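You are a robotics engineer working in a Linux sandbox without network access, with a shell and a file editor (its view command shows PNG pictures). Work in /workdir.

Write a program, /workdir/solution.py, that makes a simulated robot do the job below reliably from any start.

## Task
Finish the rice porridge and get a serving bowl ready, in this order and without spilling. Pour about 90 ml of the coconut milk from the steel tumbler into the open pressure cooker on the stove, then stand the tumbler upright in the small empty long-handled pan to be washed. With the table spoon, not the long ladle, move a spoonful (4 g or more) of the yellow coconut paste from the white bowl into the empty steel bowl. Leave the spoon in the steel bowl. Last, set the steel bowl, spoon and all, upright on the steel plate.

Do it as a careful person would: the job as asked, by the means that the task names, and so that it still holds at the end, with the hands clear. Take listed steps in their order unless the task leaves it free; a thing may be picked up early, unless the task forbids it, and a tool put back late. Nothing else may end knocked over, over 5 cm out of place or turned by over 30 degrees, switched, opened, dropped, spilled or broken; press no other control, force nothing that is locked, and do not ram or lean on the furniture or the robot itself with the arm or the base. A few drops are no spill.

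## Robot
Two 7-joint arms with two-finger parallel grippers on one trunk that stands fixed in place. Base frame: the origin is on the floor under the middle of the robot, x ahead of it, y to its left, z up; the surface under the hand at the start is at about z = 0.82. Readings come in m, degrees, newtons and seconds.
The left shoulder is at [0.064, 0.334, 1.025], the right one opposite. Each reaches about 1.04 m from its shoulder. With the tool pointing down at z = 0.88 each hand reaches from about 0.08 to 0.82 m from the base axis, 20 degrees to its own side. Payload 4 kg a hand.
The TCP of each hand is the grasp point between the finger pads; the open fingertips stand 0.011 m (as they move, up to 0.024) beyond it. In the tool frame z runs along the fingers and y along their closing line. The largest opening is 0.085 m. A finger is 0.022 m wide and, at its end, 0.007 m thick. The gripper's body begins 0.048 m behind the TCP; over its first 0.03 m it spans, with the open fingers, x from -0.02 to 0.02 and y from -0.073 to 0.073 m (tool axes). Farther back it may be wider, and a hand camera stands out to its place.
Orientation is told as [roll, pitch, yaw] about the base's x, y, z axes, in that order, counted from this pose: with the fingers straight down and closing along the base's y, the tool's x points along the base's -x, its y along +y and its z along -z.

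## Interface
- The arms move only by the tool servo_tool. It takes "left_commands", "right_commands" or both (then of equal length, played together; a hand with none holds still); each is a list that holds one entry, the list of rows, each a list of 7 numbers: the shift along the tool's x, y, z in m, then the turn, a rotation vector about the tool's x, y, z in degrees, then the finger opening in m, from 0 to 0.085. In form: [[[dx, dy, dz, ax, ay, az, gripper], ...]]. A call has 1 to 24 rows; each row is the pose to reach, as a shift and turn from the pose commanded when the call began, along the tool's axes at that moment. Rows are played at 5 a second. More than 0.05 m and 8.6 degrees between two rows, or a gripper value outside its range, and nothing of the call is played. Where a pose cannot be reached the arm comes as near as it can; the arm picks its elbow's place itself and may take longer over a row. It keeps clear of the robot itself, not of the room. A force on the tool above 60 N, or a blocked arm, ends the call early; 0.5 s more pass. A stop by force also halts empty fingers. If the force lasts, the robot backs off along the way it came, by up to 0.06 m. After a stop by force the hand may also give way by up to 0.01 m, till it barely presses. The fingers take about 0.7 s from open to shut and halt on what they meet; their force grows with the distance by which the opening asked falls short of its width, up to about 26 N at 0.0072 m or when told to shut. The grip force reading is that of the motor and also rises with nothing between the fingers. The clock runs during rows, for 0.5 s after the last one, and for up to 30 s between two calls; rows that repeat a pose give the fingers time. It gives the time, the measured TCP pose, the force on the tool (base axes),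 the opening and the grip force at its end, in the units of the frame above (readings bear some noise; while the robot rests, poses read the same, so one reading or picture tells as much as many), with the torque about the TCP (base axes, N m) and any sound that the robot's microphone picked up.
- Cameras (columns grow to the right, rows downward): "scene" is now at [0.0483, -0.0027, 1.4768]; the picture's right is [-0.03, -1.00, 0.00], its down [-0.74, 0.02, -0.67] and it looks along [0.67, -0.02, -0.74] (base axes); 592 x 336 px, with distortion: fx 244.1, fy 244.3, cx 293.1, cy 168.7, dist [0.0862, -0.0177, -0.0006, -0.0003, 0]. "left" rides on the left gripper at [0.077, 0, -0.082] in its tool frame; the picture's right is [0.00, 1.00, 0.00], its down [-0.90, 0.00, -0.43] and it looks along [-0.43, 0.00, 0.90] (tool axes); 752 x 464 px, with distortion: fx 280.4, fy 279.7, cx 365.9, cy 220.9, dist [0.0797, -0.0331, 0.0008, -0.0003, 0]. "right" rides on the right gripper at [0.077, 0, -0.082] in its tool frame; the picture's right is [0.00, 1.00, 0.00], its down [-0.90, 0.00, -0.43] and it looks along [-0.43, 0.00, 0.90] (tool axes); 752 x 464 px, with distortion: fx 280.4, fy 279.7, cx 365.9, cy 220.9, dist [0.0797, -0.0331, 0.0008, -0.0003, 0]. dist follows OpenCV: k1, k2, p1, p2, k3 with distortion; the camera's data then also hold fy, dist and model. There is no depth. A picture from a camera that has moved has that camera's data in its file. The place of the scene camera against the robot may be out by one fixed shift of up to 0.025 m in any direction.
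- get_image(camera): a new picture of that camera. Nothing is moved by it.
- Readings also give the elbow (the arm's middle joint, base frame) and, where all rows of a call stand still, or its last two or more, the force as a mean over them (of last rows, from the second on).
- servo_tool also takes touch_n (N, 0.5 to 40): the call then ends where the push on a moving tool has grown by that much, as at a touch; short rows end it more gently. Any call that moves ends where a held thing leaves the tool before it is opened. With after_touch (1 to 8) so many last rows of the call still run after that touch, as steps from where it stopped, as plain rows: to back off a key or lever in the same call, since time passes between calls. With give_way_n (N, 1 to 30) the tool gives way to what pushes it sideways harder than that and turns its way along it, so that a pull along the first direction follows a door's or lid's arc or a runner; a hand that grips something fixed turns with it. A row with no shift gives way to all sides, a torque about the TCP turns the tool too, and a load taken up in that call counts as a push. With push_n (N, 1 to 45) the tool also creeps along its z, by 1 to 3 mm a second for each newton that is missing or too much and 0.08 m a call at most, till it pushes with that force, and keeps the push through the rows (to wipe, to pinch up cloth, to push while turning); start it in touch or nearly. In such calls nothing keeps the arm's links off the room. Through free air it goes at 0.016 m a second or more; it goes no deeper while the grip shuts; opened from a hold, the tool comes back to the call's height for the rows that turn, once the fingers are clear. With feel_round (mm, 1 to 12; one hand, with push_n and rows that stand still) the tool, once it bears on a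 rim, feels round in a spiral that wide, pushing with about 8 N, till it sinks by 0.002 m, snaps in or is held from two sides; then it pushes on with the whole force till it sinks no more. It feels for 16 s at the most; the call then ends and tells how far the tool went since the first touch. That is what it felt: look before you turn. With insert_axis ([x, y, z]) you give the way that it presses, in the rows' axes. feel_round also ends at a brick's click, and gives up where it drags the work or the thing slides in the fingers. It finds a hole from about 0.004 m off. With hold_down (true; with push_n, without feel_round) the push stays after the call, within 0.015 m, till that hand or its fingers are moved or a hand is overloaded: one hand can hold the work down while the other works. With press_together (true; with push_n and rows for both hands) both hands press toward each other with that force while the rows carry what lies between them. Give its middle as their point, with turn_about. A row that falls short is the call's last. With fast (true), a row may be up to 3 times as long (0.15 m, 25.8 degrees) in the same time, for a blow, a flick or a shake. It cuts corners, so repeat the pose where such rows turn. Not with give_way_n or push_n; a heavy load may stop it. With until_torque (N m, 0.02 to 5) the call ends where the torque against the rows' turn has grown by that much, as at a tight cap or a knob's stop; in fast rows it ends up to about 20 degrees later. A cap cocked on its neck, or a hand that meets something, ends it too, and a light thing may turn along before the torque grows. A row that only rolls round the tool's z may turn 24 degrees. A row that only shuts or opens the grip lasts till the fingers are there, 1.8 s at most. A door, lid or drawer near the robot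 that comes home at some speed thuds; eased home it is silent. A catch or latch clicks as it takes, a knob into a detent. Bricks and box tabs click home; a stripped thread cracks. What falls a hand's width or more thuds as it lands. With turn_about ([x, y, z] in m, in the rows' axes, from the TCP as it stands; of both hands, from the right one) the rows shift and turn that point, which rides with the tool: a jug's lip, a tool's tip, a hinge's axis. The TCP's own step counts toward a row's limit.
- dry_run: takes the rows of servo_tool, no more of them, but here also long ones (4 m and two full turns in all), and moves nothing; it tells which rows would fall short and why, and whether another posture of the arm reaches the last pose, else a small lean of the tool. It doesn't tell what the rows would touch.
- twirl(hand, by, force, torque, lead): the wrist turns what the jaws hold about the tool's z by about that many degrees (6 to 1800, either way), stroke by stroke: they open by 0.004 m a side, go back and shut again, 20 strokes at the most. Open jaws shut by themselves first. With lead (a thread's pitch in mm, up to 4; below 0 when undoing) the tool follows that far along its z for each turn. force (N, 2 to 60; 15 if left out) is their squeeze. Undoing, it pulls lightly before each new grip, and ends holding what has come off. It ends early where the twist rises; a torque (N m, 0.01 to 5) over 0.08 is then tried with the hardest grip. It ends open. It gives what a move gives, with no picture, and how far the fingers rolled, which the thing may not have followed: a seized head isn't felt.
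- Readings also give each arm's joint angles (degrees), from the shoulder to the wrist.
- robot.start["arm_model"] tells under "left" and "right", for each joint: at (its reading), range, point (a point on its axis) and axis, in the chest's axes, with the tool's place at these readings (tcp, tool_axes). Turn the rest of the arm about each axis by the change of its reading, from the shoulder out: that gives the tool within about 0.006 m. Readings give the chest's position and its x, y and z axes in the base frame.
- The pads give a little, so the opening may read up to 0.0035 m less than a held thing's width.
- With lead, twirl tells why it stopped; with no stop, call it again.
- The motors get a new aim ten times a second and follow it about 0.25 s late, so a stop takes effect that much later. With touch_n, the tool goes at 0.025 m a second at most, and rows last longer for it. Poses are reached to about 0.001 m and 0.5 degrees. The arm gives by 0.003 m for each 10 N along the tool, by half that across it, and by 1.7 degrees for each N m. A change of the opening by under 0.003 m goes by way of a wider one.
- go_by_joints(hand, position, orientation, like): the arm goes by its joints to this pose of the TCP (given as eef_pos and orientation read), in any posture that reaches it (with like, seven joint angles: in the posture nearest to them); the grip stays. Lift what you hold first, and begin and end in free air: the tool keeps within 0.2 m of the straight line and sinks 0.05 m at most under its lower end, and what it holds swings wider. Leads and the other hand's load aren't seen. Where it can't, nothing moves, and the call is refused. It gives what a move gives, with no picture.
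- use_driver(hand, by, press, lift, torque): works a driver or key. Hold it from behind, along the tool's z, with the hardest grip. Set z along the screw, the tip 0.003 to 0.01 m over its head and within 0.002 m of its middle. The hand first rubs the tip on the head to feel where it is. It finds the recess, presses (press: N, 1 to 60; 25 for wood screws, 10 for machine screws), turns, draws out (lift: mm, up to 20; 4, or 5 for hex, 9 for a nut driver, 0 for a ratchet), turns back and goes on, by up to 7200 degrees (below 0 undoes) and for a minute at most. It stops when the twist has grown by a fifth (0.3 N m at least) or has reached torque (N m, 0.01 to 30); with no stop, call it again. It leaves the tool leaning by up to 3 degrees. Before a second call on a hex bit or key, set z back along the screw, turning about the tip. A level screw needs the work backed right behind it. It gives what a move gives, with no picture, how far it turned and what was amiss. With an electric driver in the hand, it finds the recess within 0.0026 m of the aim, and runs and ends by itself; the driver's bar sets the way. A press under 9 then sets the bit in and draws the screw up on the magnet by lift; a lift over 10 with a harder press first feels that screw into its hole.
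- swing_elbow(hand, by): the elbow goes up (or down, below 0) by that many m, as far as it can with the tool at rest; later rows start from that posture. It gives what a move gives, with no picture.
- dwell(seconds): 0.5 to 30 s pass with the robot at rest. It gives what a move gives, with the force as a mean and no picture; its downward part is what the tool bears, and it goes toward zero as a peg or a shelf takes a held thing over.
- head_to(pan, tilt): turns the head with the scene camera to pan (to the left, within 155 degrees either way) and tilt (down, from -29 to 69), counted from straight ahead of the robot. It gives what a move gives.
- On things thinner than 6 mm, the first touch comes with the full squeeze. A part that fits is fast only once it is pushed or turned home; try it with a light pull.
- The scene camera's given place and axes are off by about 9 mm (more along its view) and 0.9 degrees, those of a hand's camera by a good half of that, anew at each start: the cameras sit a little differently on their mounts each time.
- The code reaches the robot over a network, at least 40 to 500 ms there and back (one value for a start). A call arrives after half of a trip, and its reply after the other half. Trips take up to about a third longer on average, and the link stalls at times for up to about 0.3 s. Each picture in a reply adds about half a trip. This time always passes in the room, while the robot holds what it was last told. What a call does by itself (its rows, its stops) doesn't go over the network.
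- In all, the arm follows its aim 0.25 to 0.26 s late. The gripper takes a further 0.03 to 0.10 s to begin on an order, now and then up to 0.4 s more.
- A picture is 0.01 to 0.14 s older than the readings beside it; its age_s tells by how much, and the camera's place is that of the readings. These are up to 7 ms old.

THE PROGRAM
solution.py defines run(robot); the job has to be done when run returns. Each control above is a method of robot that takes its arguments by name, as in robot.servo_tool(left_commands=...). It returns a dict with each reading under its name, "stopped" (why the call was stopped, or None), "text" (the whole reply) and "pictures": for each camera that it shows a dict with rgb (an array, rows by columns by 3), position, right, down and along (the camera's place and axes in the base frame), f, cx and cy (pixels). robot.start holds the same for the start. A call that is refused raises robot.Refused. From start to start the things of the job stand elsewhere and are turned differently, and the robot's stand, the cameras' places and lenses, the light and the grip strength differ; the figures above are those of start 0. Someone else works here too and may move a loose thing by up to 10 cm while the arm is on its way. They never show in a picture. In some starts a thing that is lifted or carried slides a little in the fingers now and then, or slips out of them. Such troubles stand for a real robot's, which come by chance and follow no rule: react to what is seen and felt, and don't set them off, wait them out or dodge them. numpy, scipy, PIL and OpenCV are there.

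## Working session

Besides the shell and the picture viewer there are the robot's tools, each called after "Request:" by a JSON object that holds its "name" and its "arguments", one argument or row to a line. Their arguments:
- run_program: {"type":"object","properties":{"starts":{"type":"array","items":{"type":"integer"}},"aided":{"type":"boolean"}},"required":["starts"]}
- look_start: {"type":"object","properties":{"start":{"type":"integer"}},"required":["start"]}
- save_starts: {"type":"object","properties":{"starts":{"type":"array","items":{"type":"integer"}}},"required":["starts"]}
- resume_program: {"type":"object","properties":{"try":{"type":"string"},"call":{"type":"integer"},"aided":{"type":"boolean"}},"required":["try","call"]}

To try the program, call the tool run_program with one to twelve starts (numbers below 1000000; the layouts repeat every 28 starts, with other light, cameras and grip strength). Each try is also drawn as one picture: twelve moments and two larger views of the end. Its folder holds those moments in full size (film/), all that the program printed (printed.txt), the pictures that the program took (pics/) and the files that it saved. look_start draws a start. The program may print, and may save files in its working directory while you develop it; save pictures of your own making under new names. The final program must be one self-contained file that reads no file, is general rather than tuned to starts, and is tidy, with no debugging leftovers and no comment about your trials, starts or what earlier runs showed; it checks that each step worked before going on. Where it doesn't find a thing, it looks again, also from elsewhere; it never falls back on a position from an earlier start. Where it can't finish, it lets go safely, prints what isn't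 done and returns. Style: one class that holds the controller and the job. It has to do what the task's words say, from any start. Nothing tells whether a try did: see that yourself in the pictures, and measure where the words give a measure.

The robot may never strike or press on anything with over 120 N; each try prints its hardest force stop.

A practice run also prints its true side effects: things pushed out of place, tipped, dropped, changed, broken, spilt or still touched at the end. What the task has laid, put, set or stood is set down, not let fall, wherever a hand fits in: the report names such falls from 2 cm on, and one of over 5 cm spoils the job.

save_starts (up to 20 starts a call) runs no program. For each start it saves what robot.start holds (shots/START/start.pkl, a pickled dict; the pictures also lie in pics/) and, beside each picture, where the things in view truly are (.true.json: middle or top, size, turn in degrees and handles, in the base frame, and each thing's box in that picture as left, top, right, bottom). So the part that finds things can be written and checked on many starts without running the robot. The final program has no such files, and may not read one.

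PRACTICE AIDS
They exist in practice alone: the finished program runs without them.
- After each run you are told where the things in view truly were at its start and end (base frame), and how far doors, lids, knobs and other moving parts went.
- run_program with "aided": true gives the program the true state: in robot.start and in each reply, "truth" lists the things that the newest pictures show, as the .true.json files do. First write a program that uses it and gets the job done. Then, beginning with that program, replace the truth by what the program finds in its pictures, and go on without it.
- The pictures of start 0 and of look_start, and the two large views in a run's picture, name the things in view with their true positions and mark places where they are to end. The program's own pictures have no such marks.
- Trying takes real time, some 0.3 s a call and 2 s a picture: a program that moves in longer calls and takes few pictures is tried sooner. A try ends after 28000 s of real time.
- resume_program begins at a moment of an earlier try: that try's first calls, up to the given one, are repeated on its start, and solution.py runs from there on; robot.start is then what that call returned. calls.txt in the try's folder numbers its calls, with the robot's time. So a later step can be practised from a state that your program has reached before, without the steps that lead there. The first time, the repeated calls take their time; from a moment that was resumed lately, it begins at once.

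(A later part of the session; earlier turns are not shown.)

```bash
cd /workdir && ls && ls dev && wc -l dev/*.py && cat dev/sol.py | sed -n 1,420p
```

```text
dev
out
pics
runs
shots
solution.py
start0
ba.py
base.py
br.py
build.sh
cam.py
core.py
dat.py
e1.py
e2.py
e3.py
e4.py
e5.py
e6.py
e7.py
e8.py
e9.py
kin.py
ksim.py
log.py
meas.py
mont.py
mp.py
off.py
plan_test.py
pv.py
sol.py
sol_v1.py
sv.py
t1.py
t10.py
t11.py
t12.py
t13.py
t2.py
t3.py
t4.py
t5.py
t6.py
t7.py
t8.py
t9.py
vis.py
    34 dev/ba.py
    62 dev/base.py
     6 dev/br.py
    49 dev/cam.py
   106 dev/core.py
    41 dev/dat.py
    36 dev/e1.py
    35 dev/e2.py
    39 dev/e3.py
    25 dev/e4.py
    44 dev/e5.py
    63 dev/e6.py
    61 dev/e7.py
    14 dev/e8.py
    32 dev/e9.py
    41 dev/kin.py
    90 dev/ksim.py
    68 dev/log.py
    14 dev/meas.py
    10 dev/mont.py
    11 dev/mp.py
    22 dev/off.py
    44 dev/plan_test.py
    19 dev/pv.py
   889 dev/sol.py
   866 dev/sol_v1.py
    10 dev/sv.py
    17 dev/t1.py
    13 dev/t10.py
    10 dev/t11.py
    37 dev/t12.py
    32 dev/t13.py
    13 dev/t2.py
    10 dev/t3.py
     9 dev/t4.py
    18 dev/t5.py
     5 dev/t6.py
    12 dev/t7.py
    10 dev/t8.py
     9 dev/t9.py
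   203 dev/vis.py
  3129 total
"""Pours coconut milk into the cooker, then gets a serving bowl with coconut paste ready.

Lengths are in metres, angles in degrees. A pose is a 4 x 4 matrix. The pose of a thing has its
origin under the thing's middle, on the level that it stands on, and its z pointing up.
"""
import heapq
import itertools
from types import SimpleNamespace

import cv2
import numpy as np
from numpy.linalg import inv, norm
from scipy.optimize import brentq, least_squares
from scipy.spatial.transform import Rotation

X, Y, Z = np.eye(3)


# ---------------------------------------------------------------- geometry

def shift(offset):
    pose = np.tile(np.eye(4), np.shape(offset)[:-1] + (1, 1))
    pose[..., :3, 3] = offset
    return pose


def turn(axis, degrees=1.0):
    rotation = np.multiply(axis, degrees)
    pose = shift(0 * rotation)
    pose[..., :3, :3] = Rotation.from_rotvec(rotation, degrees=True).as_matrix()
    return pose


def aim(point, heading, pitch):
    """A tool pose with the camera on top and the fingers raised from straight down toward the heading."""
    return shift(point) @ turn(Z, heading) @ turn(Y, -pitch) @ turn(X, 180)


def place(pose, points):
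    offset = pose[:, None, :3, 3] if pose.ndim == 3 else pose[:3, 3]
    return points @ np.swapaxes(pose[..., :3, :3], -1, -2) + offset


def bearing(direction):
    return np.degrees(np.arctan2(direction[1], direction[0]))


def upright(pose, height):
    return shift([*pose[:2, 3], height]) @ turn(Z, bearing(pose[:3, 0]))


def between(a, b):
    """The shift and the rotation vector that lead from pose a to pose b, in the axes of a."""
    step = inv(a) @ b
    return step[..., :3, 3], Rotation.from_matrix(step[..., :3, :3]).as_rotvec(degrees=True)


def along(path, pace=1.0):
    """The length of a path in rows, and a function that gives the poses at any fractions of that length."""
    path = np.array(path)
    offsets, rotations = between(path[:-1], path[1:])
    lengths = np.maximum(norm(offsets, axis=1) / 0.045, norm(rotations, axis=1) / 8) + 1e-6
    marks = np.r_[0, np.cumsum(lengths)] / lengths.sum()

    def poses_at(fractions):
        steps = np.interp(fractions, marks, np.arange(len(path)))
        k = np.minimum(steps.astype(int), len(lengths) - 1)
        part = (steps - k)[:, None]
        return path[k] @ shift(offsets[k] * part) @ turn(rotations[k], part)

    return lengths.sum() / pace, poses_at


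def ways(start, goal):
    """Ways up, across and down to a goal: at several heights, drawn back or not, turning either way round."""
    lowest = max(start[2, 3], goal[2, 3])
    heights = {max(lowest, height) for height in (0, 0.98, 1.06, 1.2)}
    for out, back, height, round_about in itertools.product((0, 0.12), (0, 0.12), heights, (0, 180)):
        ends = [shift(-pull * X) @ pose for pull, pose in ((out, start), (back, goal))]
        tops = [shift((height - pose[2, 3]) * Z) @ pose for pose in ends]
        offset, rotation = between(*tops)
        if not round_about or norm(rotation) > 120:
            middle = tops[0] @ shift(offset / 2) @ turn(rotation / 2)
            middle[:3, :3] = (turn(Z, round_about) @ middle)[:3, :3]
            yield [ends[0], tops[0], middle, tops[1], ends[1], goal]


def circle(radius, height=0.0, count=120):
    angle = np.linspace(0, 2 * np.pi, count + 1)
    return np.c_[radius * np.cos(angle), radius * np.sin(angle), 0 * angle + height]


def spaced(corners, count):
    """Evenly spaced points along a line through the corners."""
    corners = np.asarray(corners)
    marks = np.r_[0, np.cumsum(norm(np.diff(corners, axis=0), axis=1))]
    return np.transpose([np.interp(np.linspace(0, marks[-1], count), marks, values) for values in corners.T])


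def box(low, high):
    """Points that fill a box, at most 2 cm apart."""
    axes = [np.linspace(a, b, int(np.ceil((b - a) / 0.02)) + 1) for a, b in zip(low, high)]
    return np.array(list(itertools.product(*axes)))


def capsule_distance(points, start, end, radius, low, top):
    """Distance from a body that lies within a radius of a level line, between two heights."""
    line, flat = (end - start)[:2], points[..., :2] - start[:2]
    part = np.clip(flat @ line / (line @ line + 1e-9), 0, 1)
    aside = norm(flat - part[..., None] * line, axis=-1) - radius
    over = np.maximum(points[..., 2] - top, low - points[..., 2])
    return np.where((aside > 0) & (over > 0), np.hypot(aside, over), np.maximum(aside, over))


# ---------------------------------------------------------------- the robot's shape

SIDE = {"left": 1, "right": -1}
ELBOW_OUT = [75, 35, 62, 96, 0, 75, 10]  # joint angles that leave every joint room both ways
HAND_BODY = np.vstack([box([-0.058, -0.03, -0.122], [-0.03, 0.03, -0.085]),
                       box([0.02, -0.025, -0.12], [0.1, 0.025, -0.08]),
                       box([0.04, -0.045, -0.19], [0.09, 0.045, -0.15]),
                       *(circle(0.045, -back, 12) for back in np.arange(0.1, 0.34, 0.03))])


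def finger_parts(width):
    """Pads, links, knuckles and palm as sets of points in the tool's frame."""
    half, tip = width / 2, 0.024 - 0.013 * (width / 0.085) ** 2
    pad = box([-0.011, half, tip - 0.038], [0.011, half + 0.01, tip])
    link = box([-0.014, half, tip - 0.062], [0.014, half + 0.02, tip - 0.038])
    knuckle = np.vstack([box([-0.02, half, tip - 0.06], [0.02, half + 0.03, tip - 0.055]),
                         box([-0.02, 0, -0.08], [0.02, 0.06, -0.075])])
    palm = box([-0.02, -0.04, -0.08], [0.02, 0.04, -0.048])
    return [part * [1, side, 1] for part in (pad, link, knuckle) for side in (1, -1)] + [palm]


def follow(arm, angles, paths):
    """How the joints move along paths (in the chest's frame), if they move as little as they can.

    Returns the joint angles and the places of the joints, for each path and each of its poses.
    """
    tool = shift(arm["tcp"])
    tool[:3, :3] = np.transpose(arm["tool_axes"])
    angles, track = np.tile(angles, (len(paths), 1)), []
    for goals in paths.swapaxes(0, 1):
        pose, points, axes = np.eye(4), [], []
        for point, axis, change in zip(np.array(arm["point"]), np.array(arm["axis"]), (angles - arm["at"]).T):
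            pose = pose @ shift(point) @ turn(np.outer(change, axis)) @ shift(-point)
            points.append(pose[:, :3, :3] @ point + pose[:, :3, 3])
            axes.append(pose[:, :3, :3] @ axis)
        pose, points, axes = pose @ tool, np.stack(points, axis=1), np.stack(axes, axis=1)
        effect = np.dstack([np.cross(axes, pose[:, None, :3, 3] - points), 0.3 * axes])
        rotation = Rotation.from_matrix(goals[:, :3, :3] @ pose[:, :3, :3].swapaxes(1, 2)).as_rotvec()
        missing = np.c_[(goals - pose)[:, :3, 3], 0.3 * rotation][..., None]
        angles = angles + np.degrees(effect @ np.linalg.solve(effect.swapaxes(1, 2) @ effect + 2e-4 * np.eye(6), missing))[..., 0]
        track.append((angles, points))
    return [np.stack(part, axis=1) for part in zip(*track)]


# ---------------------------------------------------------------- the things' shapes

RIMS = {  # radius of the rim and its height
    "white bowl": (0.066, 0.058), "steel bowl": (0.066, 0.051), "pan": (0.069, 0.070),
    "plate": (0.104, 0.018), "tumbler": (0.0358, 0.091), "cooker": (0.09, 0.251)}
HANDLES = {  # one edge of the handle, which lies along the thing's x
    "pan": spaced([[0.09, 0.011, 0.07], [0.19, 0.016, 0.09], [0.213, 0.01, 0.094]], 30),
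    "cooker": spaced([[0.12, 0.019, 0.235], [0.27, 0.018, 0.235]], 30)}
SPOON_EDGE = np.array([
    [-94, 0, 2], [-92, 4, 2], [-86, 6, 2], [-70, 6, 2.5], [-50, 5, 5], [-20, 4, 11], [0, 3.3, 13.5],
    [25, 3, 17], [34, 5, 14.5], [38, 11.5, 13.5], [45, 16.8, 13], [53, 19.6, 13], [62, 20.3, 12.5],
    [72, 18.7, 12.5], [81, 15.2, 12], [88, 10.8, 12], [93, 5.5, 12], [95, 0, 12]]) / 1000
SPOON = spaced(np.r_[SPOON_EDGE * [1, -1, 1], SPOON_EDGE[-2::-1]], 200)
SPOON_BOWL = SPOON[SPOON[:, 0] > 0.034]
SPOON_STEM = np.roll(SPOON[:-1], 100, axis=0)[np.roll(SPOON[:-1, 0], 100) <= 0.034]
OUTLINES = {**{name: circle(*rim) for name, rim in RIMS.items()}, "spoon": SPOON}
BODIES = {  # convex parts of the things that are carried
    "tumbler": [np.vstack([circle(0.027 + 0.1 * height, height, 16) for height in (0, 0.03, 0.06, 0.092)])],
    "steel bowl": [np.vstack([circle(0.04, 0, 16), circle(0.057, 0.02, 24), circle(0.066, 0.051, 24)])],
    "spoon": [SPOON_STEM[::6], np.vstack([SPOON_BOWL[::4], [0.063, 0, 0]])]}
TUMBLER_DEPTH = 0.089


def inner_radius(depth):
    """Of the tumbler, at a depth under its rim."""
    return 0.0337 - 0.083 * depth


def millilitres(depth=0.0, tilt=0.0):
    """What the tumbler holds up to a depth under its rim or, when it is tilted, up to its lip."""
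    depths, thickness = np.linspace(depth, TUMBLER_DEPTH, 300, retstep=True)
    radius = inner_radius(depths)
    dry = np.clip((inner_radius(0) - depths / np.tan(np.radians(tilt))) / radius, -1, 1) if tilt else -1
    return 1e6 * thickness * np.sum(radius**2 * (np.arccos(dry) - dry * np.sqrt(1 - dry**2)))


def tilt_holding(volume):
    """The tilt at which so many millilitres stand level with the tumbler's lip."""
    return brentq(lambda tilt: millilitres(tilt=tilt) - np.clip(volume, 15, 240), 1, 89)


def spoon_at(ahead, height, slope):
    """The spoon with its tip so far ahead of a bowl's middle and so high over its foot, sloping tip down."""
    return shift([ahead, 0, height]) @ turn(Y, slope) @ shift([-0.094, 0, -0.013])


# ---------------------------------------------------------------- pictures

def pixels(view, points):
    local = place(inv(view.pose), points)
    return local[..., :2] / np.maximum(local[..., 2:], 1e-3) * np.diag(view.lens)[:2] + view.lens[:2, 2]


def on_level(view, spots, height):
    """Where the lines of sight through these pixels meet a level plane."""
    rays = np.c_[spots, np.ones(len(spots))] @ (view.pose[:3, :3] @ inv(view.lens)).T
    return view.pose[:3, 3] + rays * ((height - view.pose[2, 3]) / rays[:, 2:])


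def make_view(picture, mount):
    """The picture without its distortion. Its mask `free` is 1 where it shows the room."""
    lens = np.array([[picture["f"], 0, picture["cx"]], [0, picture["fy"], picture["cy"]], [0, 0, 1]])
    height, width = picture["rgb"].shape[:2]
    table = cv2.initUndistortRectifyMap(lens, np.array(picture["dist"], float), None, lens, (width, height), cv2.CV_32FC1)
    rgb = cv2.remap(picture["rgb"].astype(np.float32), *table, cv2.INTER_CUBIC, borderMode=cv2.BORDER_REPLICATE).clip(0, 255)
    given = shift(picture["position"])
    given[:3, :3] = Rotation.from_matrix(np.transpose([picture[axis] for axis in ("right", "down", "along")])).as_matrix()
    yellow = (rgb[..., :2].min(axis=2) - rgb[..., 2]) / (rgb.max(axis=2) + 20)
    free = cv2.erode(cv2.remap(np.ones((height, width), np.uint8), *table, cv2.INTER_NEAREST), np.ones((5, 5)))
    return SimpleNamespace(shade=np.log(rgb + 20), yellow=yellow, free=free, lens=lens, given=given, pose=given @ mount)


def without(view, parts):
    """The view with these convex bodies masked out."""
    hidden = np.zeros_like(view.free)
    for part in parts:
        cv2.fillConvexPoly(hidden, cv2.convexHull(pixels(view, part).astype(np.int32)), 1)
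    return SimpleNamespace(**{**vars(view), "free": view.free & (1 - cv2.dilate(hidden, np.ones((15, 15))))})


def from_above(view, image, corner, cell, size):
    """The image laid on the level plane through the corner: columns go along x, rows along y."""
    plane = np.r_[np.c_[X * cell, Y * cell, corner], [Z]]
    warp = view.lens @ (inv(view.pose) @ plane)[:3]
    laid = cv2.warpPerspective(image, warp, size, flags=cv2.INTER_LINEAR | cv2.WARP_INVERSE_MAP)
    ahead = warp[2, 0] * np.arange(size[0]) + (warp[2, 1] * np.arange(size[1]) + warp[2, 2])[:, None] > 0
    return laid * ahead


def grain_matches(views, counter):
    """For each two views, the pixels at which both show the same patches of the counter."""
    corner, cell, size, half, reach = np.array([0.2, -0.85, counter]), 0.0015, (430, 1130), 16, 16
    wide = half + reach
    maps = []
    for view in views:
        shade = from_above(view, view.shade.mean(axis=2), corner, cell, size)
        grain = np.tanh((cv2.GaussianBlur(shade, (0, 0), 1) - cv2.GaussianBlur(shade, (0, 0), 5)) / 0.08)
        maps.append((view, grain, cv2.erode(from_above(view, view.free, corner, cell, size), np.ones((2 * half + 1,) * 2))))
    pairs = []
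    for (a, grain_a, free_a), (b, grain_b, free_b) in itertools.combinations(maps, 2):
        found = []
        for col, row in itertools.product(*(range(wide, length - wide, 24) for length in size)):
            if free_a[row, col] and free_b[row, col]:
                fit = cv2.matchTemplate(grain_b[row - wide:row + wide + 1, col - wide:col + wide + 1],
                                        grain_a[row - half:row + half + 1, col - half:col + half + 1], cv2.TM_CCOEFF_NORMED)
                _, best, _, (x, y) = cv2.minMaxLoc(fit[1:-1, 1:-1])
                before, after = np.array([fit[y + 1, x], fit[y, x + 1]]), np.array([fit[y + 1, x + 2], fit[y + 2, x + 1]])
                bend = 2 * best - before - after
                if best > max(0.6, *before, *after) and bend.min() > 0.02:
                    off = np.array([x, y]) + 1 - reach + (after - before) / (2 * bend)
                    found.append([[col, row, 0], [col + off[0], row + off[1], 0]])
        if len(found) > 3:
            points = corner + np.array(found) * cell
            pairs.append((a, b, pixels(a, points[:, 0]), pixels(b, points[:, 1])))
    return pairs


def edge_map(views, corner, cell, size):
    """Summed over the views: the edges on a level plane, by their doubled angle, and how often it is seen."""
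    total = np.zeros((size[1], size[0], 3), np.float32)
    for view in views:
        fine = from_above(view, view.shade.mean(axis=2), corner - (X + Y) * cell / 3, cell / 3, (3 * size[0], 3 * size[1]))
        dy, dx = np.gradient(cv2.GaussianBlur(cv2.resize(fine, size, interpolation=cv2.INTER_AREA), (0, 0), 0.7))
        free = from_above(view, view.free, corner, cell, size)
        weight = free / (dx**2 + dy**2 + 0.06**2)
        total += np.dstack([(dx**2 - dy**2) * weight, 2 * dx * dy * weight, free])
    return total


def match_map(edges, outline, cell):
    """For each cell of an edge map, how much of the outline is found around it, from 0 to 1."""
    half = int(abs(outline[:, :2]).max() / cell) + 3
    angle = np.radians(2 * bearing(np.diff(outline, axis=0).T))
    col, row = np.round((outline[1:] + outline[:-1])[:, :2].T / 2 / cell).astype(int) + half
    kernel = np.zeros((2 * half + 1, 2 * half + 1, 3), np.float32)
    np.add.at(kernel, (row, col), np.c_[-np.cos(angle), -np.sin(angle), 0 * angle + 1] / len(angle))
    kernel = cv2.GaussianBlur(kernel, (0, 0), 0.7)
    a, b, seen = (cv2.filter2D(edges[..., k], -1, kernel[..., k], borderType=cv2.BORDER_CONSTANT) for k in range(3))
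    return np.maximum(a + b, 0) / np.maximum(seen + 0.1, 0.5 + 0.15 * edges[..., 2].max())


def rate(views, outlines, gap=1.0):
    """For each outline, how much more the colour changes across it than along it."""
    edge = seen = 0
    for view in views:
        spots = pixels(view, outlines).astype(np.float32)
        step = np.diff(spots, axis=1)
        middle, forward = spots[:, :-1] + step / 2, gap * step / (norm(step, axis=2, keepdims=True) + 1e-6)
        shade = cv2.GaussianBlur(view.shade, (0, 0), 0.6 * gap)
        changes = []
        for offset in (forward[..., ::-1] * np.float32([1, -1]), forward):
            sides = [cv2.remap(shade, middle + side, None, cv2.INTER_LINEAR) for side in (offset, -offset)]
            change = np.maximum.reduce(cv2.split(cv2.absdiff(*sides)))
            changes.append(change / (change + 0.2))
        free = cv2.remap(view.free, middle, None, cv2.INTER_NEAREST)
        edge += np.mean(free * (changes[0] - changes[1]), axis=1)
        seen += free.mean(axis=1)
    return edge / (seen + 0.1)


def rate_handle(views, poses, edge):
    """The contrast of a handle at each pose. Both its edge and the mirror image of that have to show."""
    return np.minimum(*(rate(views, place(poses, edge * [1, side, 1]), 1.5) for side in (1, -1)))


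def settle(views, outline, pose, spans, pivot=(0, 0, 0)):
    """The pose that fits the outline best, and its rating. Spans limit the shift and the turn about the pivot."""
    count = min(41, int(2400 ** (1 / np.count_nonzero(spans))) // 2 * 2 + 1)
    grid = np.array(list(itertools.product(*[np.linspace(-1, 1, count) if span else [0] for span in spans])))
    middle = np.zeros(6)
    for part, gap in ((1, 3), (0.4, 1.5), (0.15, 1)):
        tried = middle + part * grid
        poses = pose @ shift(pivot + (tried * spans)[:, :3]) @ turn((tried * spans)[:, 3:]) @ inv(shift(pivot))
        ratings = rate(views, place(poses, outline), gap)
        best = np.argmax(ratings - 0.02 * norm(tried, axis=1))
        middle = tried[best]
    return poses[best], ratings[best]


def yellow_share(views, rim):
    """How much of the opening within a rim looks yellow."""
    yellow = seen = 0
    for view in views:
        if rim[:, 2].max() < view.pose[2, 3] and (place(inv(view.pose), rim)[:, 2] > 0.02).all():
            inside = cv2.fillConvexPoly(np.zeros_like(view.free), pixels(view, rim).astype(np.int32), 1) & view.free
            yellow, seen = yellow + np.sum(inside & (view.yellow > 0.3)), seen + inside.sum()
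    return yellow / (seen + 1)


# ---------------------------------------------------------------- the job

MILK_ML, PASTE_G = 90, 4
LIP_LAG = 2.8  # the milk stands a little over the lip before it runs, which takes this much more tilt
HAND = {"tumbler": "right", "spoon": "left", "steel bowl": "left"}
OPENING = {"tumbler": 0.085, "spoon": 0.024, "steel bowl": 0.03}
WIDTH = {"tumbler": (0.055, 0.073), "spoon": (0.004, 0.016), "steel bowl": (0.0015, 0.009)}
HEADINGS = range(0, 360, 10)


class Cook:
    """Moves the arms, keeps track of where the things are, and does the job."""

    def __init__(self, robot):
        self.robot = robot
        self.readings = dict(robot.start)
        self.opening = {hand: 0.085 for hand in SIDE}
        self.mount = {hand: np.eye(4) for hand in SIDE}  # corrects the given pose of the hand's camera
        self.counter = 0.82
        self.places = {}  # poses of the things, as last seen or left
        self.held = {}  # poses in the tool's frame: the gripped thing, then what rides in it
        self.milk = self.milk_at_first = None  # millilitres in the tumbler
        self.spoon_laid = False

    # ---- moving

    def call(self, control, **arguments):
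        reply = getattr(self.robot, control)(**arguments)
        self.readings.update(reply)
        return reply

    def tool(self, hand):
        pose = shift(self.readings[hand + "_eef_pos"])
        pose[:3, :3] = Rotation.from_euler("xyz", self.readings[hand + "_orientation"], degrees=True).as_matrix()
        return pose @ turn(Y, 180)

    def load(self, hand):
        """The name of the thing that this hand grips, if any."""
        return next((name for name in self.held if HAND[name] == hand), None)

    def carrying(self, hand, poses):
        """The tool poses that put the gripped thing at these poses. An empty hand stands for itself."""
        return np.array(poses) @ inv(self.held.get(self.load(hand), np.eye(4)))

    def rows(self, hand, poses):
        steps = np.hstack(between(self.tool(hand), poses)).tolist()
        return {hand + "_commands": [[[*step, self.opening[hand]] for step in steps]]}

    def fingers(self, hand, opening):
        self.opening[hand] = opening
        self.call("servo_tool", **{hand + "_commands": [[[0, 0, 0, 0, 0, 0, opening]]]})

    def move(self, hand, *goals, pace=1.0, **touch):
        """Goes through the goals, easing in and out. Tells whether a touch (touch_n) ended the move."""
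        length, poses_at = along([self.tool(hand), *goals], pace)
        calls = int(np.ceil(length / 22))
        count = np.arange(np.ceil(length / calls) + 2) + 1
        ease = np.cumsum(np.minimum(np.minimum(count, count[::-1]), 3))
        for done in range(calls):
            poses = poses_at((done + ease / ease[-1]) / calls)
            stopped = self.call("servo_tool", **self.rows(hand, poses), **touch)["stopped"]
            self.check_grip(hand)
            if stopped and touch and "as much as was asked" in self.readings["text"]:
                return True
            off, skew = map(norm, between(self.tool(hand), poses[-1]))
            if stopped or off > 0.012 or skew > 4:
                raise RuntimeError(f"the {hand} hand did not get there: {stopped or 'out of reach'}")
        return False

    def check_grip(self, hand):
        name = self.load(hand)
        if name and not WIDTH[name][0] < self.readings[hand + "_gripper_width"] < WIDTH[name][1]:
            self.places.update({thing: upright(self.tool(hand) @ grip, self.counter) for thing, grip in self.held.items()})
```

```bash
cd /workdir && cat dev/sol.py | sed -n 420,900p
```

```text
            self.places.update({thing: upright(self.tool(hand) @ grip, self.counter) for thing, grip in self.held.items()})
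            self.held = {}
            raise RuntimeError(f"the {name} is not in the fingers")

    def unwind(self, hand):
        """Brings an empty hand, high over the counter, into a posture with room to move."""
        pose = aim([0.44, 0.33 * SIDE[hand], 1.18], 0, 24)
        angles = Rotation.from_matrix((pose @ turn(Y, 180))[:3, :3]).as_euler("xyz", degrees=True)
        self.call("go_by_joints", hand=hand, position=pose[:3, 3].tolist(), orientation=angles.tolist(),
                  like=ELBOW_OUT)

    # ---- planning

    def obstacles(self, ignore):
        for name, pose in self.places.items():
            middle, foot = pose[:3, 3], pose[2, 3]
            if name in self.held or name == ignore:
                continue
            if name == "spoon":
                tail, tip = place(pose, SPOON_EDGE[[0, -1]])
                yield tail, tip, 0.012, 0, max(tail[2], tip[2]) + 0.005
            elif name == "cooker":
                yield middle, middle, 0.105, 0, foot + 0.255
                yield middle, place(pose, 0.26 * X), 0.022, foot + 0.2, foot + 0.255
                yield middle - Y, middle + Y, 0.195, 0, foot + 0.11  # the stove, with its knobs
            else:
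                yield middle, middle, RIMS[name][0], 0, foot + RIMS[name][1] + 0.002
        if "pan" in self.places:
            yield *place(self.places["pan"], np.outer([0.07, 0.2], X)), 0.017, 0, self.counter + 0.1

    def parts(self, hand):
        """Fingers and load as convex sets of points in the tool's frame."""
        load = [place(grip, part) for name, grip in self.held.items() if HAND[name] == hand for part in BODIES[name]]
        return finger_parts(self.readings[hand + "_gripper_width"]), load

    def nearness(self, hand, path, ignore):
        """Grows as hand and load come near other things along a path: about 1 at 1 cm, and 3 where they touch."""
        length, poses_at = along(path, 0.7)
        points = place(poses_at(np.linspace(0, 1, int(length) + 2)), np.vstack([HAND_BODY, *itertools.chain(*self.parts(hand))]))
        clearance = np.min([capsule_distance(points, *obstacle).min(axis=1) for obstacle in self.obstacles(ignore)], axis=0)
        tight = np.maximum(0, (0.035 - clearance) / 0.03) ** 4
        return tight.sum() / 10 + tight.max()

    def strain(self, hand, paths):
        """For each path: grows with its length, near the joints' limits and with the elbow low, upright or inward."""
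        arm, chest = self.robot.start["arm_model"][hand], self.readings["chest position"]
        lengths, poses = zip(*((length, poses_at(np.linspace(0, 1, 50))) for length, poses_at in map(along, paths)))
        angles, joints = follow(arm, self.readings[hand + "_joint angles"], inv(shift(chest)) @ np.array(poses))
        low, high = np.transpose(arm["range"])
        room, elbow = np.minimum(angles - low, high - angles), joints[:, :, 3]
        tight = np.maximum(0, np.dstack([(28 - room) / 20, (0.2 - elbow[..., 2]) / 0.15])) ** 4
        awkward = np.clip([(28 - angles[:, -1, 1]) / 40, (0.35 - SIDE[hand] * elbow[:, -1, 1]) / 0.4,
                           *(abs(angles[:, -1, ::2].T) - 90) / 100], 0, 1) ** 2
        return 0.015 * np.array(lengths) + tight.max(axis=1).sum(axis=1) + awkward.sum(axis=0)

    def reaches(self, hand, path):
        poses = along(path)[1](np.linspace(0, 1, 25)[1:])
        return not self.robot.dry_run(**self.rows(hand, poses)).get(f"{hand} hand would fall short")

    def travel(self, hand, paths, pace=1.0, ignore=None):
        """Goes to the start of one of the paths: the one that is best reached and followed. Returns its number."""
        start = self.tool(hand)
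        near = [self.nearness(hand, [path[0], *path], ignore) for path in paths]
        options = [(k, [start, *way]) for k, path in enumerate(paths) if near[k] < 3 for way in ways(start, path[0])]
        strains = self.strain(hand, [[*way, *paths[k]] for k, way in options]) if options else []
        queue = sorted((strain + near[k], False, k, number) for number, (strain, (k, _)) in enumerate(zip(strains, options)))
        refused = []
        while queue and len(refused) < 20:
            cost, weighed, k, number = heapq.heappop(queue)
            way = options[number][1]
            if not weighed:
                heapq.heappush(queue, (cost + 2 * self.nearness(hand, way, None), True, k, number))
            elif refused.count(k) < 3:
                if self.reaches(hand, [*way, *paths[k]]):
                    self.move(hand, *way[1:], pace=pace)
                    return k
                refused.append(k)
        raise RuntimeError(f"there is no free way for the {hand} hand")

    def set_out(self, hand, name, plans, pace=1.0):
        """Goes to the start of one of the plans, which are paths in a thing's frame, and returns that plan."""
        paths = [self.carrying(hand, self.places[name] @ plan) for plan in plans]
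        return np.array(plans[self.travel(hand, paths, pace, ignore=None if name == "cooker" else name)])

    def approach(self, hand, name, plans, looks=1, pace=1.0):
        """Follows a plan through its first poses, looking at each whether the thing is still in its place.

        Returns the tool poses of the whole plan, fitted to what was last seen.
        """
        for _ in range(3):
            plan = self.set_out(hand, name, plans, pace)
            for k in range(looks):
                if k:
                    self.move(hand, self.carrying(hand, self.places[name] @ plan[k]), pace=pace)
                if not self.spot(name, [self.look(hand)], 0.015):
                    break
            else:
                return self.carrying(hand, self.places[name] @ plan)
            self.move(hand, shift(0.05 * Z) @ self.tool(hand), pace=pace)
            self.look_for(hand, name, pace)
        raise RuntimeError(f"the {name} is not where it was seen")

    # ---- seeing

    def photo(self, hand):
        self.call("dwell", seconds=0.6)
        return make_view(self.call("get_image", camera=hand)["pictures"][hand], self.mount[hand])

    def look(self, hand):
        """A view of the room. The same picture shows how the gripped thing now sits in the fingers."""
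        view = self.photo(hand)
        if self.load(hand):
            self.measure_grip(hand, view)
        return without(view, [place(self.tool(hand), part) for part in itertools.chain(*self.parts(hand))])

    def measure_grip(self, hand, view):
        self.check_grip(hand)
        name, tool = self.load(hand), self.tool(hand)
        spans = {"tumbler": [0.012, 0.003, 0.015, 0, 0, 0], "spoon": [0.015, 0.002, 0, 0, 15, 0],
                 "steel bowl": [0.012, 0.003, 0.012, 0, 15, 0]}[name]
        pose, rating = settle([view], OUTLINES[name], tool @ self.held[name], spans, place(inv(self.held[name]), 0.012 * Z))
        if name == "tumbler":
            pose = self.measure_milk(view, pose)
        if rating > 0.15:
            slide = inv(tool) @ pose @ inv(self.held[name])
            self.held = {thing: slide @ grip for thing, grip in self.held.items()}

    def measure_milk(self, view, pose):
        """Reads the milk's level by the size of its dark disc. Returns the tumbler's pose, leaning as the disc shows."""
        rim, eye = place(pose, RIMS["tumbler"][1] * Z), view.pose[:3, 3]
        start = shift(place(pose, 0.036 * Z)) @ turn(Z, bearing(pose[:3, 0]))
        disc, rating = settle([view], circle(0.03), start, [0.016, 0.004, 0.04, 0, 0, 0])
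        self.milk = None
        if rating < 0.2:
            return pose
        sight = disc[:3, 3] - eye
        scale = brentq(lambda scale: 0.03 * scale - inner_radius(norm(eye + scale * sight - rim)), 0.5, 1.5)
        axis = pose[:3, :3].T @ (rim - eye - scale * sight)
        self.milk = millilitres(norm(axis))
        top = shift(RIMS["tumbler"][1] * Z)
        return pose @ top @ turn(Y, bearing(axis[[2, 0]])) @ inv(top)

    def spot(self, name, views, reach=None, least=0.36):
        """Finds a thing within reach of where it last was, or else anywhere. Notes its place and tells if it did."""
        if reach:
            middle, reach = self.places[name][:3, 3], np.array([reach, reach])
        else:
            middle, reach = np.array([0.9 if name == "cooker" else 0.5, 0, self.counter]), np.array([0.28, 0.72])
        outline, cell = OUTLINES[name], 0.0025 if name == "spoon" else 0.002
        margin = int(abs(outline[:, :2]).max() / cell) + 3
        half = np.ceil(reach / cell).astype(int)
        size = tuple((2 * (half + margin) + 1).tolist())
        edges = edge_map(views, middle + [*-(half + margin) * cell, outline[:, 2].mean()], cell, size)
        yaws = np.arange(0, 360, 5) if name == "spoon" else [0]
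        parts = [(SPOON_BOWL, 0.7), (SPOON_STEM, 0.3)] if name == "spoon" else [(spaced(outline, 400), 1)]
        scores = np.array([np.prod([match_map(edges, place(turn(Z, yaw), part), cell) ** weight for part, weight in parts], axis=0)
                           for yaw in yaws])[:, margin:-margin, margin:-margin]
        for _ in range(4):
            k, row, col = np.unravel_index(scores.argmax(), scores.shape)
            pose = shift(middle + [*([col, row] - half) * cell, 0]) @ turn(Z, yaws[k])
            self.seen = (name, scores.max(), pose)
            if scores.max() < least:
                break
            if self.could_be(name, pose, views):
                spans = [0.004, 0.004, 0, 0, 0, 5 * (name == "spoon")]
                pose = settle(views, outline, pose, spans)[0]
                self.places[name] = pose @ turn(Z, self.handle(name, pose, views, len(views) > 1)) if name in HANDLES else pose
                if name == "steel bowl" and self.spoon_laid:
                    self.spot_laid_spoon(views)
                return True
            scores[:, max(0, row - 10):row + 11, max(0, col - 10):col + 11] = 0
        return False

    def spot_laid_spoon(self, views):
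        """Finds the spoon's handle where it leans over the steel bowl's rim. Notes its place and tells if it did."""
        turned = self.places["steel bowl"] @ turn(np.outer(np.arange(360), Z))
        poses = np.concatenate([turned @ shift(aside * Y) @ spoon_at(0.032, 0.008, 26) for aside in (-0.006, 0, 0.006)])
        ratings = rate_handle(views, poses, spaced(SPOON_EDGE[2:8], 30))
        self.seen = ("laid", ratings.max(), poses[ratings.argmax()])
        if ratings.max() > 0.14:
            self.places["spoon"] = poses[ratings.argmax()]
        return ratings.max() > 0.14

    def could_be(self, name, pose, views):
        """The bowls and the pan have much the same rim. Only the white bowl is full of yellow."""
        alike = ("white bowl", "steel bowl", "pan")
        if name not in alike:
            return True
        taken = any(norm((self.places[other] - pose)[:2, 3]) < 0.04 for other in alike if other != name and other in self.places)
        return not taken and (yellow_share(views, place(pose, OUTLINES[name])) > 0.25) == (name == "white bowl")

    def handle(self, name, pose, views, afresh):
        """The bearing of a handle. Of the cooker's it only matters whether it sticks out toward the robot."""
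        if not afresh:
            return bearing(self.places[name][:3, 0])
        yaws = np.arange(90, 270) if name == "cooker" else np.arange(360)
        return yaws[rate_handle(views, pose @ turn(np.outer(yaws, Z)), HANDLES[name]).argmax()]

    def look_for(self, hand, name, pace=1.0):
        """Looks for a thing that has moved, from two sides and then from farther off."""
        load = self.load(hand)
        level = self.carrying(hand, np.eye(4)) if load else aim([0, 0, 0], 0, 30)
        eye = level @ inv(self.tool(hand)) @ self.photo(hand).pose
        views = []
        for far, reach in ((0.3, 0.13), (0.42, 0.25)):
            stands = [shift(-place(eye, [aside, -0.3 * far, far])) @ (np.eye(4) if load else level) for aside in (-0.09, 0.09)]
            plan = self.set_out(hand, name, [turn(Z, heading) @ stands for heading in HEADINGS], pace)
            views.append(self.look(hand))
            self.move(hand, self.carrying(hand, self.places[name] @ plan[1]), pace=pace)
            views.append(self.look(hand))
            if self.spot(name, views, reach):
                return
        raise RuntimeError(f"the {name} is not to be seen")

    def calibrate(self, views):
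        """Fits the cameras' mounts and the counter's height, so that all views agree on the counter's grain."""
        def gaps(fix):
            for hand, part in zip(SIDE, (fix[:6], fix[6:12])):
                self.mount[hand] = shift(0.005 * part[:3]) @ turn(part[3:], 0.5)
                for view in views[hand]:
                    view.pose = view.given @ self.mount[hand]
            self.counter = 0.82 + 0.003 * fix[12]
            return np.concatenate([(on_level(a, spots_a, self.counter) - on_level(b, spots_b, self.counter))[:, :2].ravel()
                                   for a, b, spots_a, spots_b in pairs] + [0.0003 * fix])

        fix = np.zeros(13)
        for scales in ((0.003, 0.001), (0.0005,)):
            pairs = grain_matches(views["left"] + views["right"], self.counter)
            for scale in scales:
                fix = least_squares(gaps, fix, loss="cauchy", f_scale=scale).x
            agreeing = np.sum(abs(gaps(fix)) < 0.0007)
        if agreeing < 200:
            raise RuntimeError("the views of the counter do not agree")

    def paste_in_bowl(self, view):
        """The grams of paste in the steel bowl, by the footprint of its dome."""
        cell, half = 0.0005, 90
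        corner = place(self.places["steel bowl"], np.array([-half * cell, -half * cell, 0.01]))
        yellow = from_above(view, view.yellow * view.free, corner, cell, (2 * half, 2 * half)) > 0.18
        yellow = cv2.morphologyEx(yellow.astype(np.uint8), cv2.MORPH_OPEN, cv2.getStructuringElement(cv2.MORPH_ELLIPSE, (15, 15)))
        heaps = cv2.findContours(yellow, cv2.RETR_EXTERNAL, cv2.CHAIN_APPROX_SIMPLE)[0]
        radius = cell * np.sqrt(max((cv2.contourArea(heap) for heap in heaps), default=0) / np.pi)
        return 1.4e6 * radius**3

    # ---- picking up and setting down

    def grasps(self, name):
        """Plans to pick a thing up: two poses to look from, then the grasp."""
        if name == "spoon":
            plans = [[aim([-0.041, 0, 0.026 + height], 0, pitch) for height in (0.15, 0.05, 0)] for pitch in (36, 28, 20, 12, 4)]
            return [plan for plan in plans if self.nearness(HAND[name], self.places[name] @ plan, name) < 1.5][:1] or plans
        if name == "tumbler":
            grasps = [aim([-0.003, 0, 0.063], 0, 53)]
        else:
            grasps = [shift([0, 0.0635 * side, 0.051]) @ turn(X, -17 * side) @ aim([-0.0002 * pitch, 0, 0], 0, pitch)
                      for side in (1, -1) for pitch in (10, 30)]
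        return [[turn(Z, heading) @ grasp @ shift(-back * Z) for back in (0.15, 0.07, 0)] for grasp in grasps for heading in HEADINGS]

    def pick_up(self, name):
        hand = HAND[name]
        if name in self.held:
            return
        self.fingers(hand, OPENING[name])
        grasp = self.approach(hand, name, self.grasps(name), looks=2)[-1]
        if name == "spoon":
            self.move(hand, shift(0.012 * Z) @ grasp, pace=0.4)
            self.touch_down(hand, grasp, 2, "the counter")
            self.move(hand, shift(0.001 * Z) @ self.tool(hand))
        elif self.move(hand, grasp, pace=0.15, touch_n=3):
            raise RuntimeError(f"the fingers met something on their way to the {name}")
        self.fingers(hand, 0.0)
        tool, pose = self.tool(hand), self.places[name]
        grip = inv(tool) @ shift(pose[:3, 3]) @ turn(Z, bearing(tool[:3, 1]) + 90)
        riders = {"spoon": inv(tool) @ self.places["spoon"]} if name == "steel bowl" else {}
        self.held = {name: grip, **riders}
        self.check_grip(hand)
        self.move(hand, shift((0.04 if name == "tumbler" else 0.09) * Z) @ tool, pace=0.3)
        self.measure_grip(hand, self.photo(hand))

    def touch_down(self, hand, goal, newtons, what):
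        """Lowers the tool until it bears, which has to be at about the height of the goal."""
        touched = self.move(hand, shift(-0.012 * Z) @ goal, pace=0.08, touch_n=newtons)
        if not touched or self.tool(hand)[2, 3] > goal[2, 3] + 0.012:
            raise RuntimeError(f"{what} was not felt where it should be")

    def release(self, hand):
        """Opens the fingers just enough and draws them back along their own line."""
        name, tool = self.load(hand), self.tool(hand)
        self.places.update({thing: tool @ grip for thing, grip in self.held.items()})
        self.held = {}
        self.fingers(hand, min(OPENING[name], self.readings[hand + "_gripper_width"] + 0.014))
        self.move(hand, tool @ shift(-0.09 * Z), pace=0.3)

    def stand_on(self, name, base, floor, leeway):
        """Stands a thing on the middle of another one, whose floor is so high, and checks that it is there."""
        hand = HAND[name]
        self.pick_up(name)
        over = RIMS[base][1] + 0.03
        asides = [[-0.07, 0.08, 0], [-0.07, -0.08, 0]] if name == "tumbler" else [[-0.05, 0, 0.04]]
        plans = [turn(Z, heading) @ shift(np.array([np.add(aside, [0, 0, over + 0.02]), over * Z, floor * Z]))
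                 for aside in asides for heading in HEADINGS]
        _, above, down = self.approach(hand, base, plans, pace=0.6)
        self.move(hand, above, pace=0.5)
        if self.move(hand, shift(0.02 * Z) @ down, pace=0.15, touch_n=3):
            raise RuntimeError(f"the {name} met something over the {base}")
        self.touch_down(hand, down, 2.5, f"the {base}")
        self.release(hand)
        self.places[name] = upright(self.places[name], self.counter + floor)
        views = [self.look(hand)]
        self.move(hand, self.tool(hand) @ shift(-0.08 * Z))
        views.append(self.look(hand))
        for thing in (name, base):
            if not self.spot(thing, views, 0.015, least=0.2):  # steel on steel shows faint edges
                self.look_for(hand, thing)
        if norm((self.places[name] - self.places[base])[:2, 3]) > leeway:
            raise RuntimeError(f"the {name} does not stand on the {base}")
        return views

    def park(self, hand):
        self.travel(hand, [[aim([0.36, 0.47 * SIDE[hand], 1.16], heading, 24)] for heading in (-40, 0, 40)])

    # ---- the steps

    def survey(self):
        self.places = {}
        views = {hand: [] for hand in SIDE}
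        for hand in SIDE:
            self.unwind(hand)
        for hand, side in SIDE.items():
            for x, y, z, heading, pitch in ((0.46, 0.3, 1.18, 0, 24), (0.5, 0.16, 1.18, 65, 28),
                                            (0.57, 0.17, 1.26, -20, 52), (0.44, 0.34, 1.15, -70, 35)):
                self.move(hand, aim([x, y * side, z], heading * side, pitch))
                views[hand].append(self.look(hand))
            self.move(hand, aim([0.36, 0.47 * side, 1.16], 0, 24))
        self.calibrate(views)
        missing = [name for name in OUTLINES if not self.spot(name, views["left"] + views["right"])]
        if missing:
            raise RuntimeError("not found: " + ", ".join(missing))

    def pours(self, onset, tilt):
        """Plans that tip the tumbler sideways, where the pads bear its weight.

        The lip comes forward and down as the tumbler tips, and is over the cooker before the milk reaches it.
        """
        toward = place(turn(Z, 78), X)
        lip = RIMS["tumbler"][0] * toward + RIMS["tumbler"][1] * Z
        near = inv(self.places["cooker"])[:3, :3] @ [-0.93, -0.36, 0]
        angles = np.r_[np.linspace(0, onset - 4, 4), np.linspace(onset + 4, tilt, 4)]
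        lips = [(0.035 + 0.002 * max(0, onset + 4 - angle)) * near + (0.315 + 0.001 * max(0, 55 - angle)) * Z for angle in angles]
        tipped = turn(np.outer(angles, np.cross(Z, toward))) @ shift(-lip)
        return [shift(np.array(lips)) @ turn(Z, heading) @ tipped for heading in HEADINGS]

    def pour_milk(self):
        hand = HAND["tumbler"]
        self.pick_up("tumbler")
        for _ in range(4):
            if self.milk is None:
                raise RuntimeError("the milk's level is not to be seen")
            self.milk_at_first = self.milk_at_first or self.milk
            poured = self.milk_at_first - self.milk
            if poured > MILK_ML - 12:
                print(f"Poured {poured:.0f} ml of coconut milk.")
                return
            plans = self.pours(tilt_holding(self.milk), tilt_holding(self.milk_at_first - MILK_ML) + LIP_LAG)
            path = self.approach(hand, "cooker", plans, pace=0.6)
            self.move(hand, *path[1:4], pace=0.6)
            self.move(hand, *path[4:], pace=0.18)
            self.call("dwell", seconds=5)
            self.move(hand, *path[-2:3:-1], pace=0.6)
            self.move(hand, *path[3::-1], pace=0.6)
            self.measure_grip(hand, self.photo(hand))
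        raise RuntimeError("too little milk has run out")

    def stand_tumbler(self):
        self.stand_on("tumbler", "pan", 0.005, 0.035)
        self.park(HAND["tumbler"])

    def move_paste(self):
        hand = HAND["spoon"]
        self.pick_up("spoon")
        scoop = [spoon_at(*tip) for tip in (
            (0.055, 0.11, 0), (-0.02, 0.09, 30), (-0.02, 0.036, 48), (-0.015, 0.011, 46), (0.005, 0.01, 37),
            (0.028, 0.012, 29), (0.04, 0.021, 23), (0.047, 0.033, 16), (0.04, 0.075, 0), (0.04, 0.09, 0))]
        empty = [spoon_at(*tip) for tip in (
            (0.055, 0.1, 0), (0.03, 0.085, 0), (0.015, 0.055, 20), (0, 0.03, 40), (-0.008, 0.03, 60), (-0.015, 0.03, 78))]
        for _ in range(3):
            path = self.approach(hand, "white bowl", [turn(Z, heading) @ scoop for heading in HEADINGS])
            self.move(hand, *path[1:3], pace=0.7)
            self.move(hand, *path[3:], pace=0.3)
            self.call("dwell", seconds=4)
            plans = [turn(Z, heading) @ [*empty, shift([-0.015, side * 0.035, 0]) @ empty[0]] for side in (1, -1) for heading in HEADINGS]
            path = self.approach(hand, "steel bowl", plans, pace=0.5)
            self.move(hand, *path[1:-1], pace=0.6)
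            self.call("dwell", seconds=3)
            self.move(hand, *path[-3:0:-1], path[-1], pace=0.8)
            grams = self.paste_in_bowl(self.look(hand))
            if grams > 1.15 * PASTE_G:
                print(f"Moved about {grams:.0f} g of coconut paste.")
                return
        raise RuntimeError("too little paste has come into the steel bowl")

    def leave_spoon(self):
        hand = HAND["spoon"]
        self.pick_up("spoon")
        lay = [spoon_at(0.055, 0.1, 0), spoon_at(0.032, 0.06, 24), spoon_at(0.032, 0.022, 25), spoon_at(0.032, 0.008, 25)]
        path = self.approach(hand, "steel bowl", [turn(Z, heading) @ lay for heading in HEADINGS])
        self.move(hand, *path[1:3], pace=0.5)
        self.move(hand, path[3], pace=0.06, touch_n=1.5)
        self.release(hand)
        views = [self.look(hand)]
        self.move(hand, shift(0.06 * Z) @ self.tool(hand))
        self.spoon_laid = self.spot_laid_spoon([*views, self.look(hand)])
        if not self.spoon_laid:
            self.places["spoon"] = upright(self.places["spoon"], self.counter)
            raise RuntimeError("the spoon does not lean in the steel bowl")

    def serve_bowl(self):
        views = self.stand_on("steel bowl", "plate", 0.002, 0.03)
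        self.park(HAND["steel bowl"])
        if not self.spot_laid_spoon(views):
            print("The spoon is no longer to be seen in the steel bowl.")

    def back_off(self):
        """After trouble, lifts whichever hand is low. Empty fingers open first."""
        for hand in SIDE:
            if not self.load(hand) and self.opening[hand] == 0:
                self.fingers(hand, min(0.085, self.readings[hand + "_gripper_width"] + 0.025))
            if self.tool(hand)[2, 3] < self.counter + 0.13:
                self.move(hand, shift(0.05 * Z) @ self.tool(hand), pace=0.4)

    def let_go(self):
        """Sets down what is held where it was picked up, and takes the hands clear."""
        for hand in SIDE:
            if name := self.load(hand):
                down = self.carrying(hand, self.places[name])
                self.travel(hand, [[shift(0.08 * Z) @ down]], 0.5)
                self.move(hand, shift(-0.015 * Z) @ down, pace=0.1, touch_n=2)
                self.release(hand)
            if self.places:
                self.park(hand)

    def attempt(self, action):
        try:
            action()
        except (RuntimeError, self.robot.Refused) as trouble:
            print(f"Trouble: {trouble}.")
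            return False
        return True

    def work(self):
        steps = [("find the things", self.survey),
                 ("pour the coconut milk into the cooker", self.pour_milk),
                 ("stand the tumbler in the pan", self.stand_tumbler),
                 ("move a spoonful of paste into the steel bowl", self.move_paste),
                 ("leave the spoon in the steel bowl", self.leave_spoon),
                 ("set the steel bowl on the plate", self.serve_bowl)]
        for number, (_, step) in enumerate(steps):
            for _ in range(4):
                if self.attempt(step):
                    break
                self.attempt(self.back_off)
            else:
                self.attempt(self.let_go)
                print("Not done: " + "; ".join(name for name, _ in steps[number:]) + ".")
                return
        print("The job is done.")


def run(robot):
    Cook(robot).work()
```

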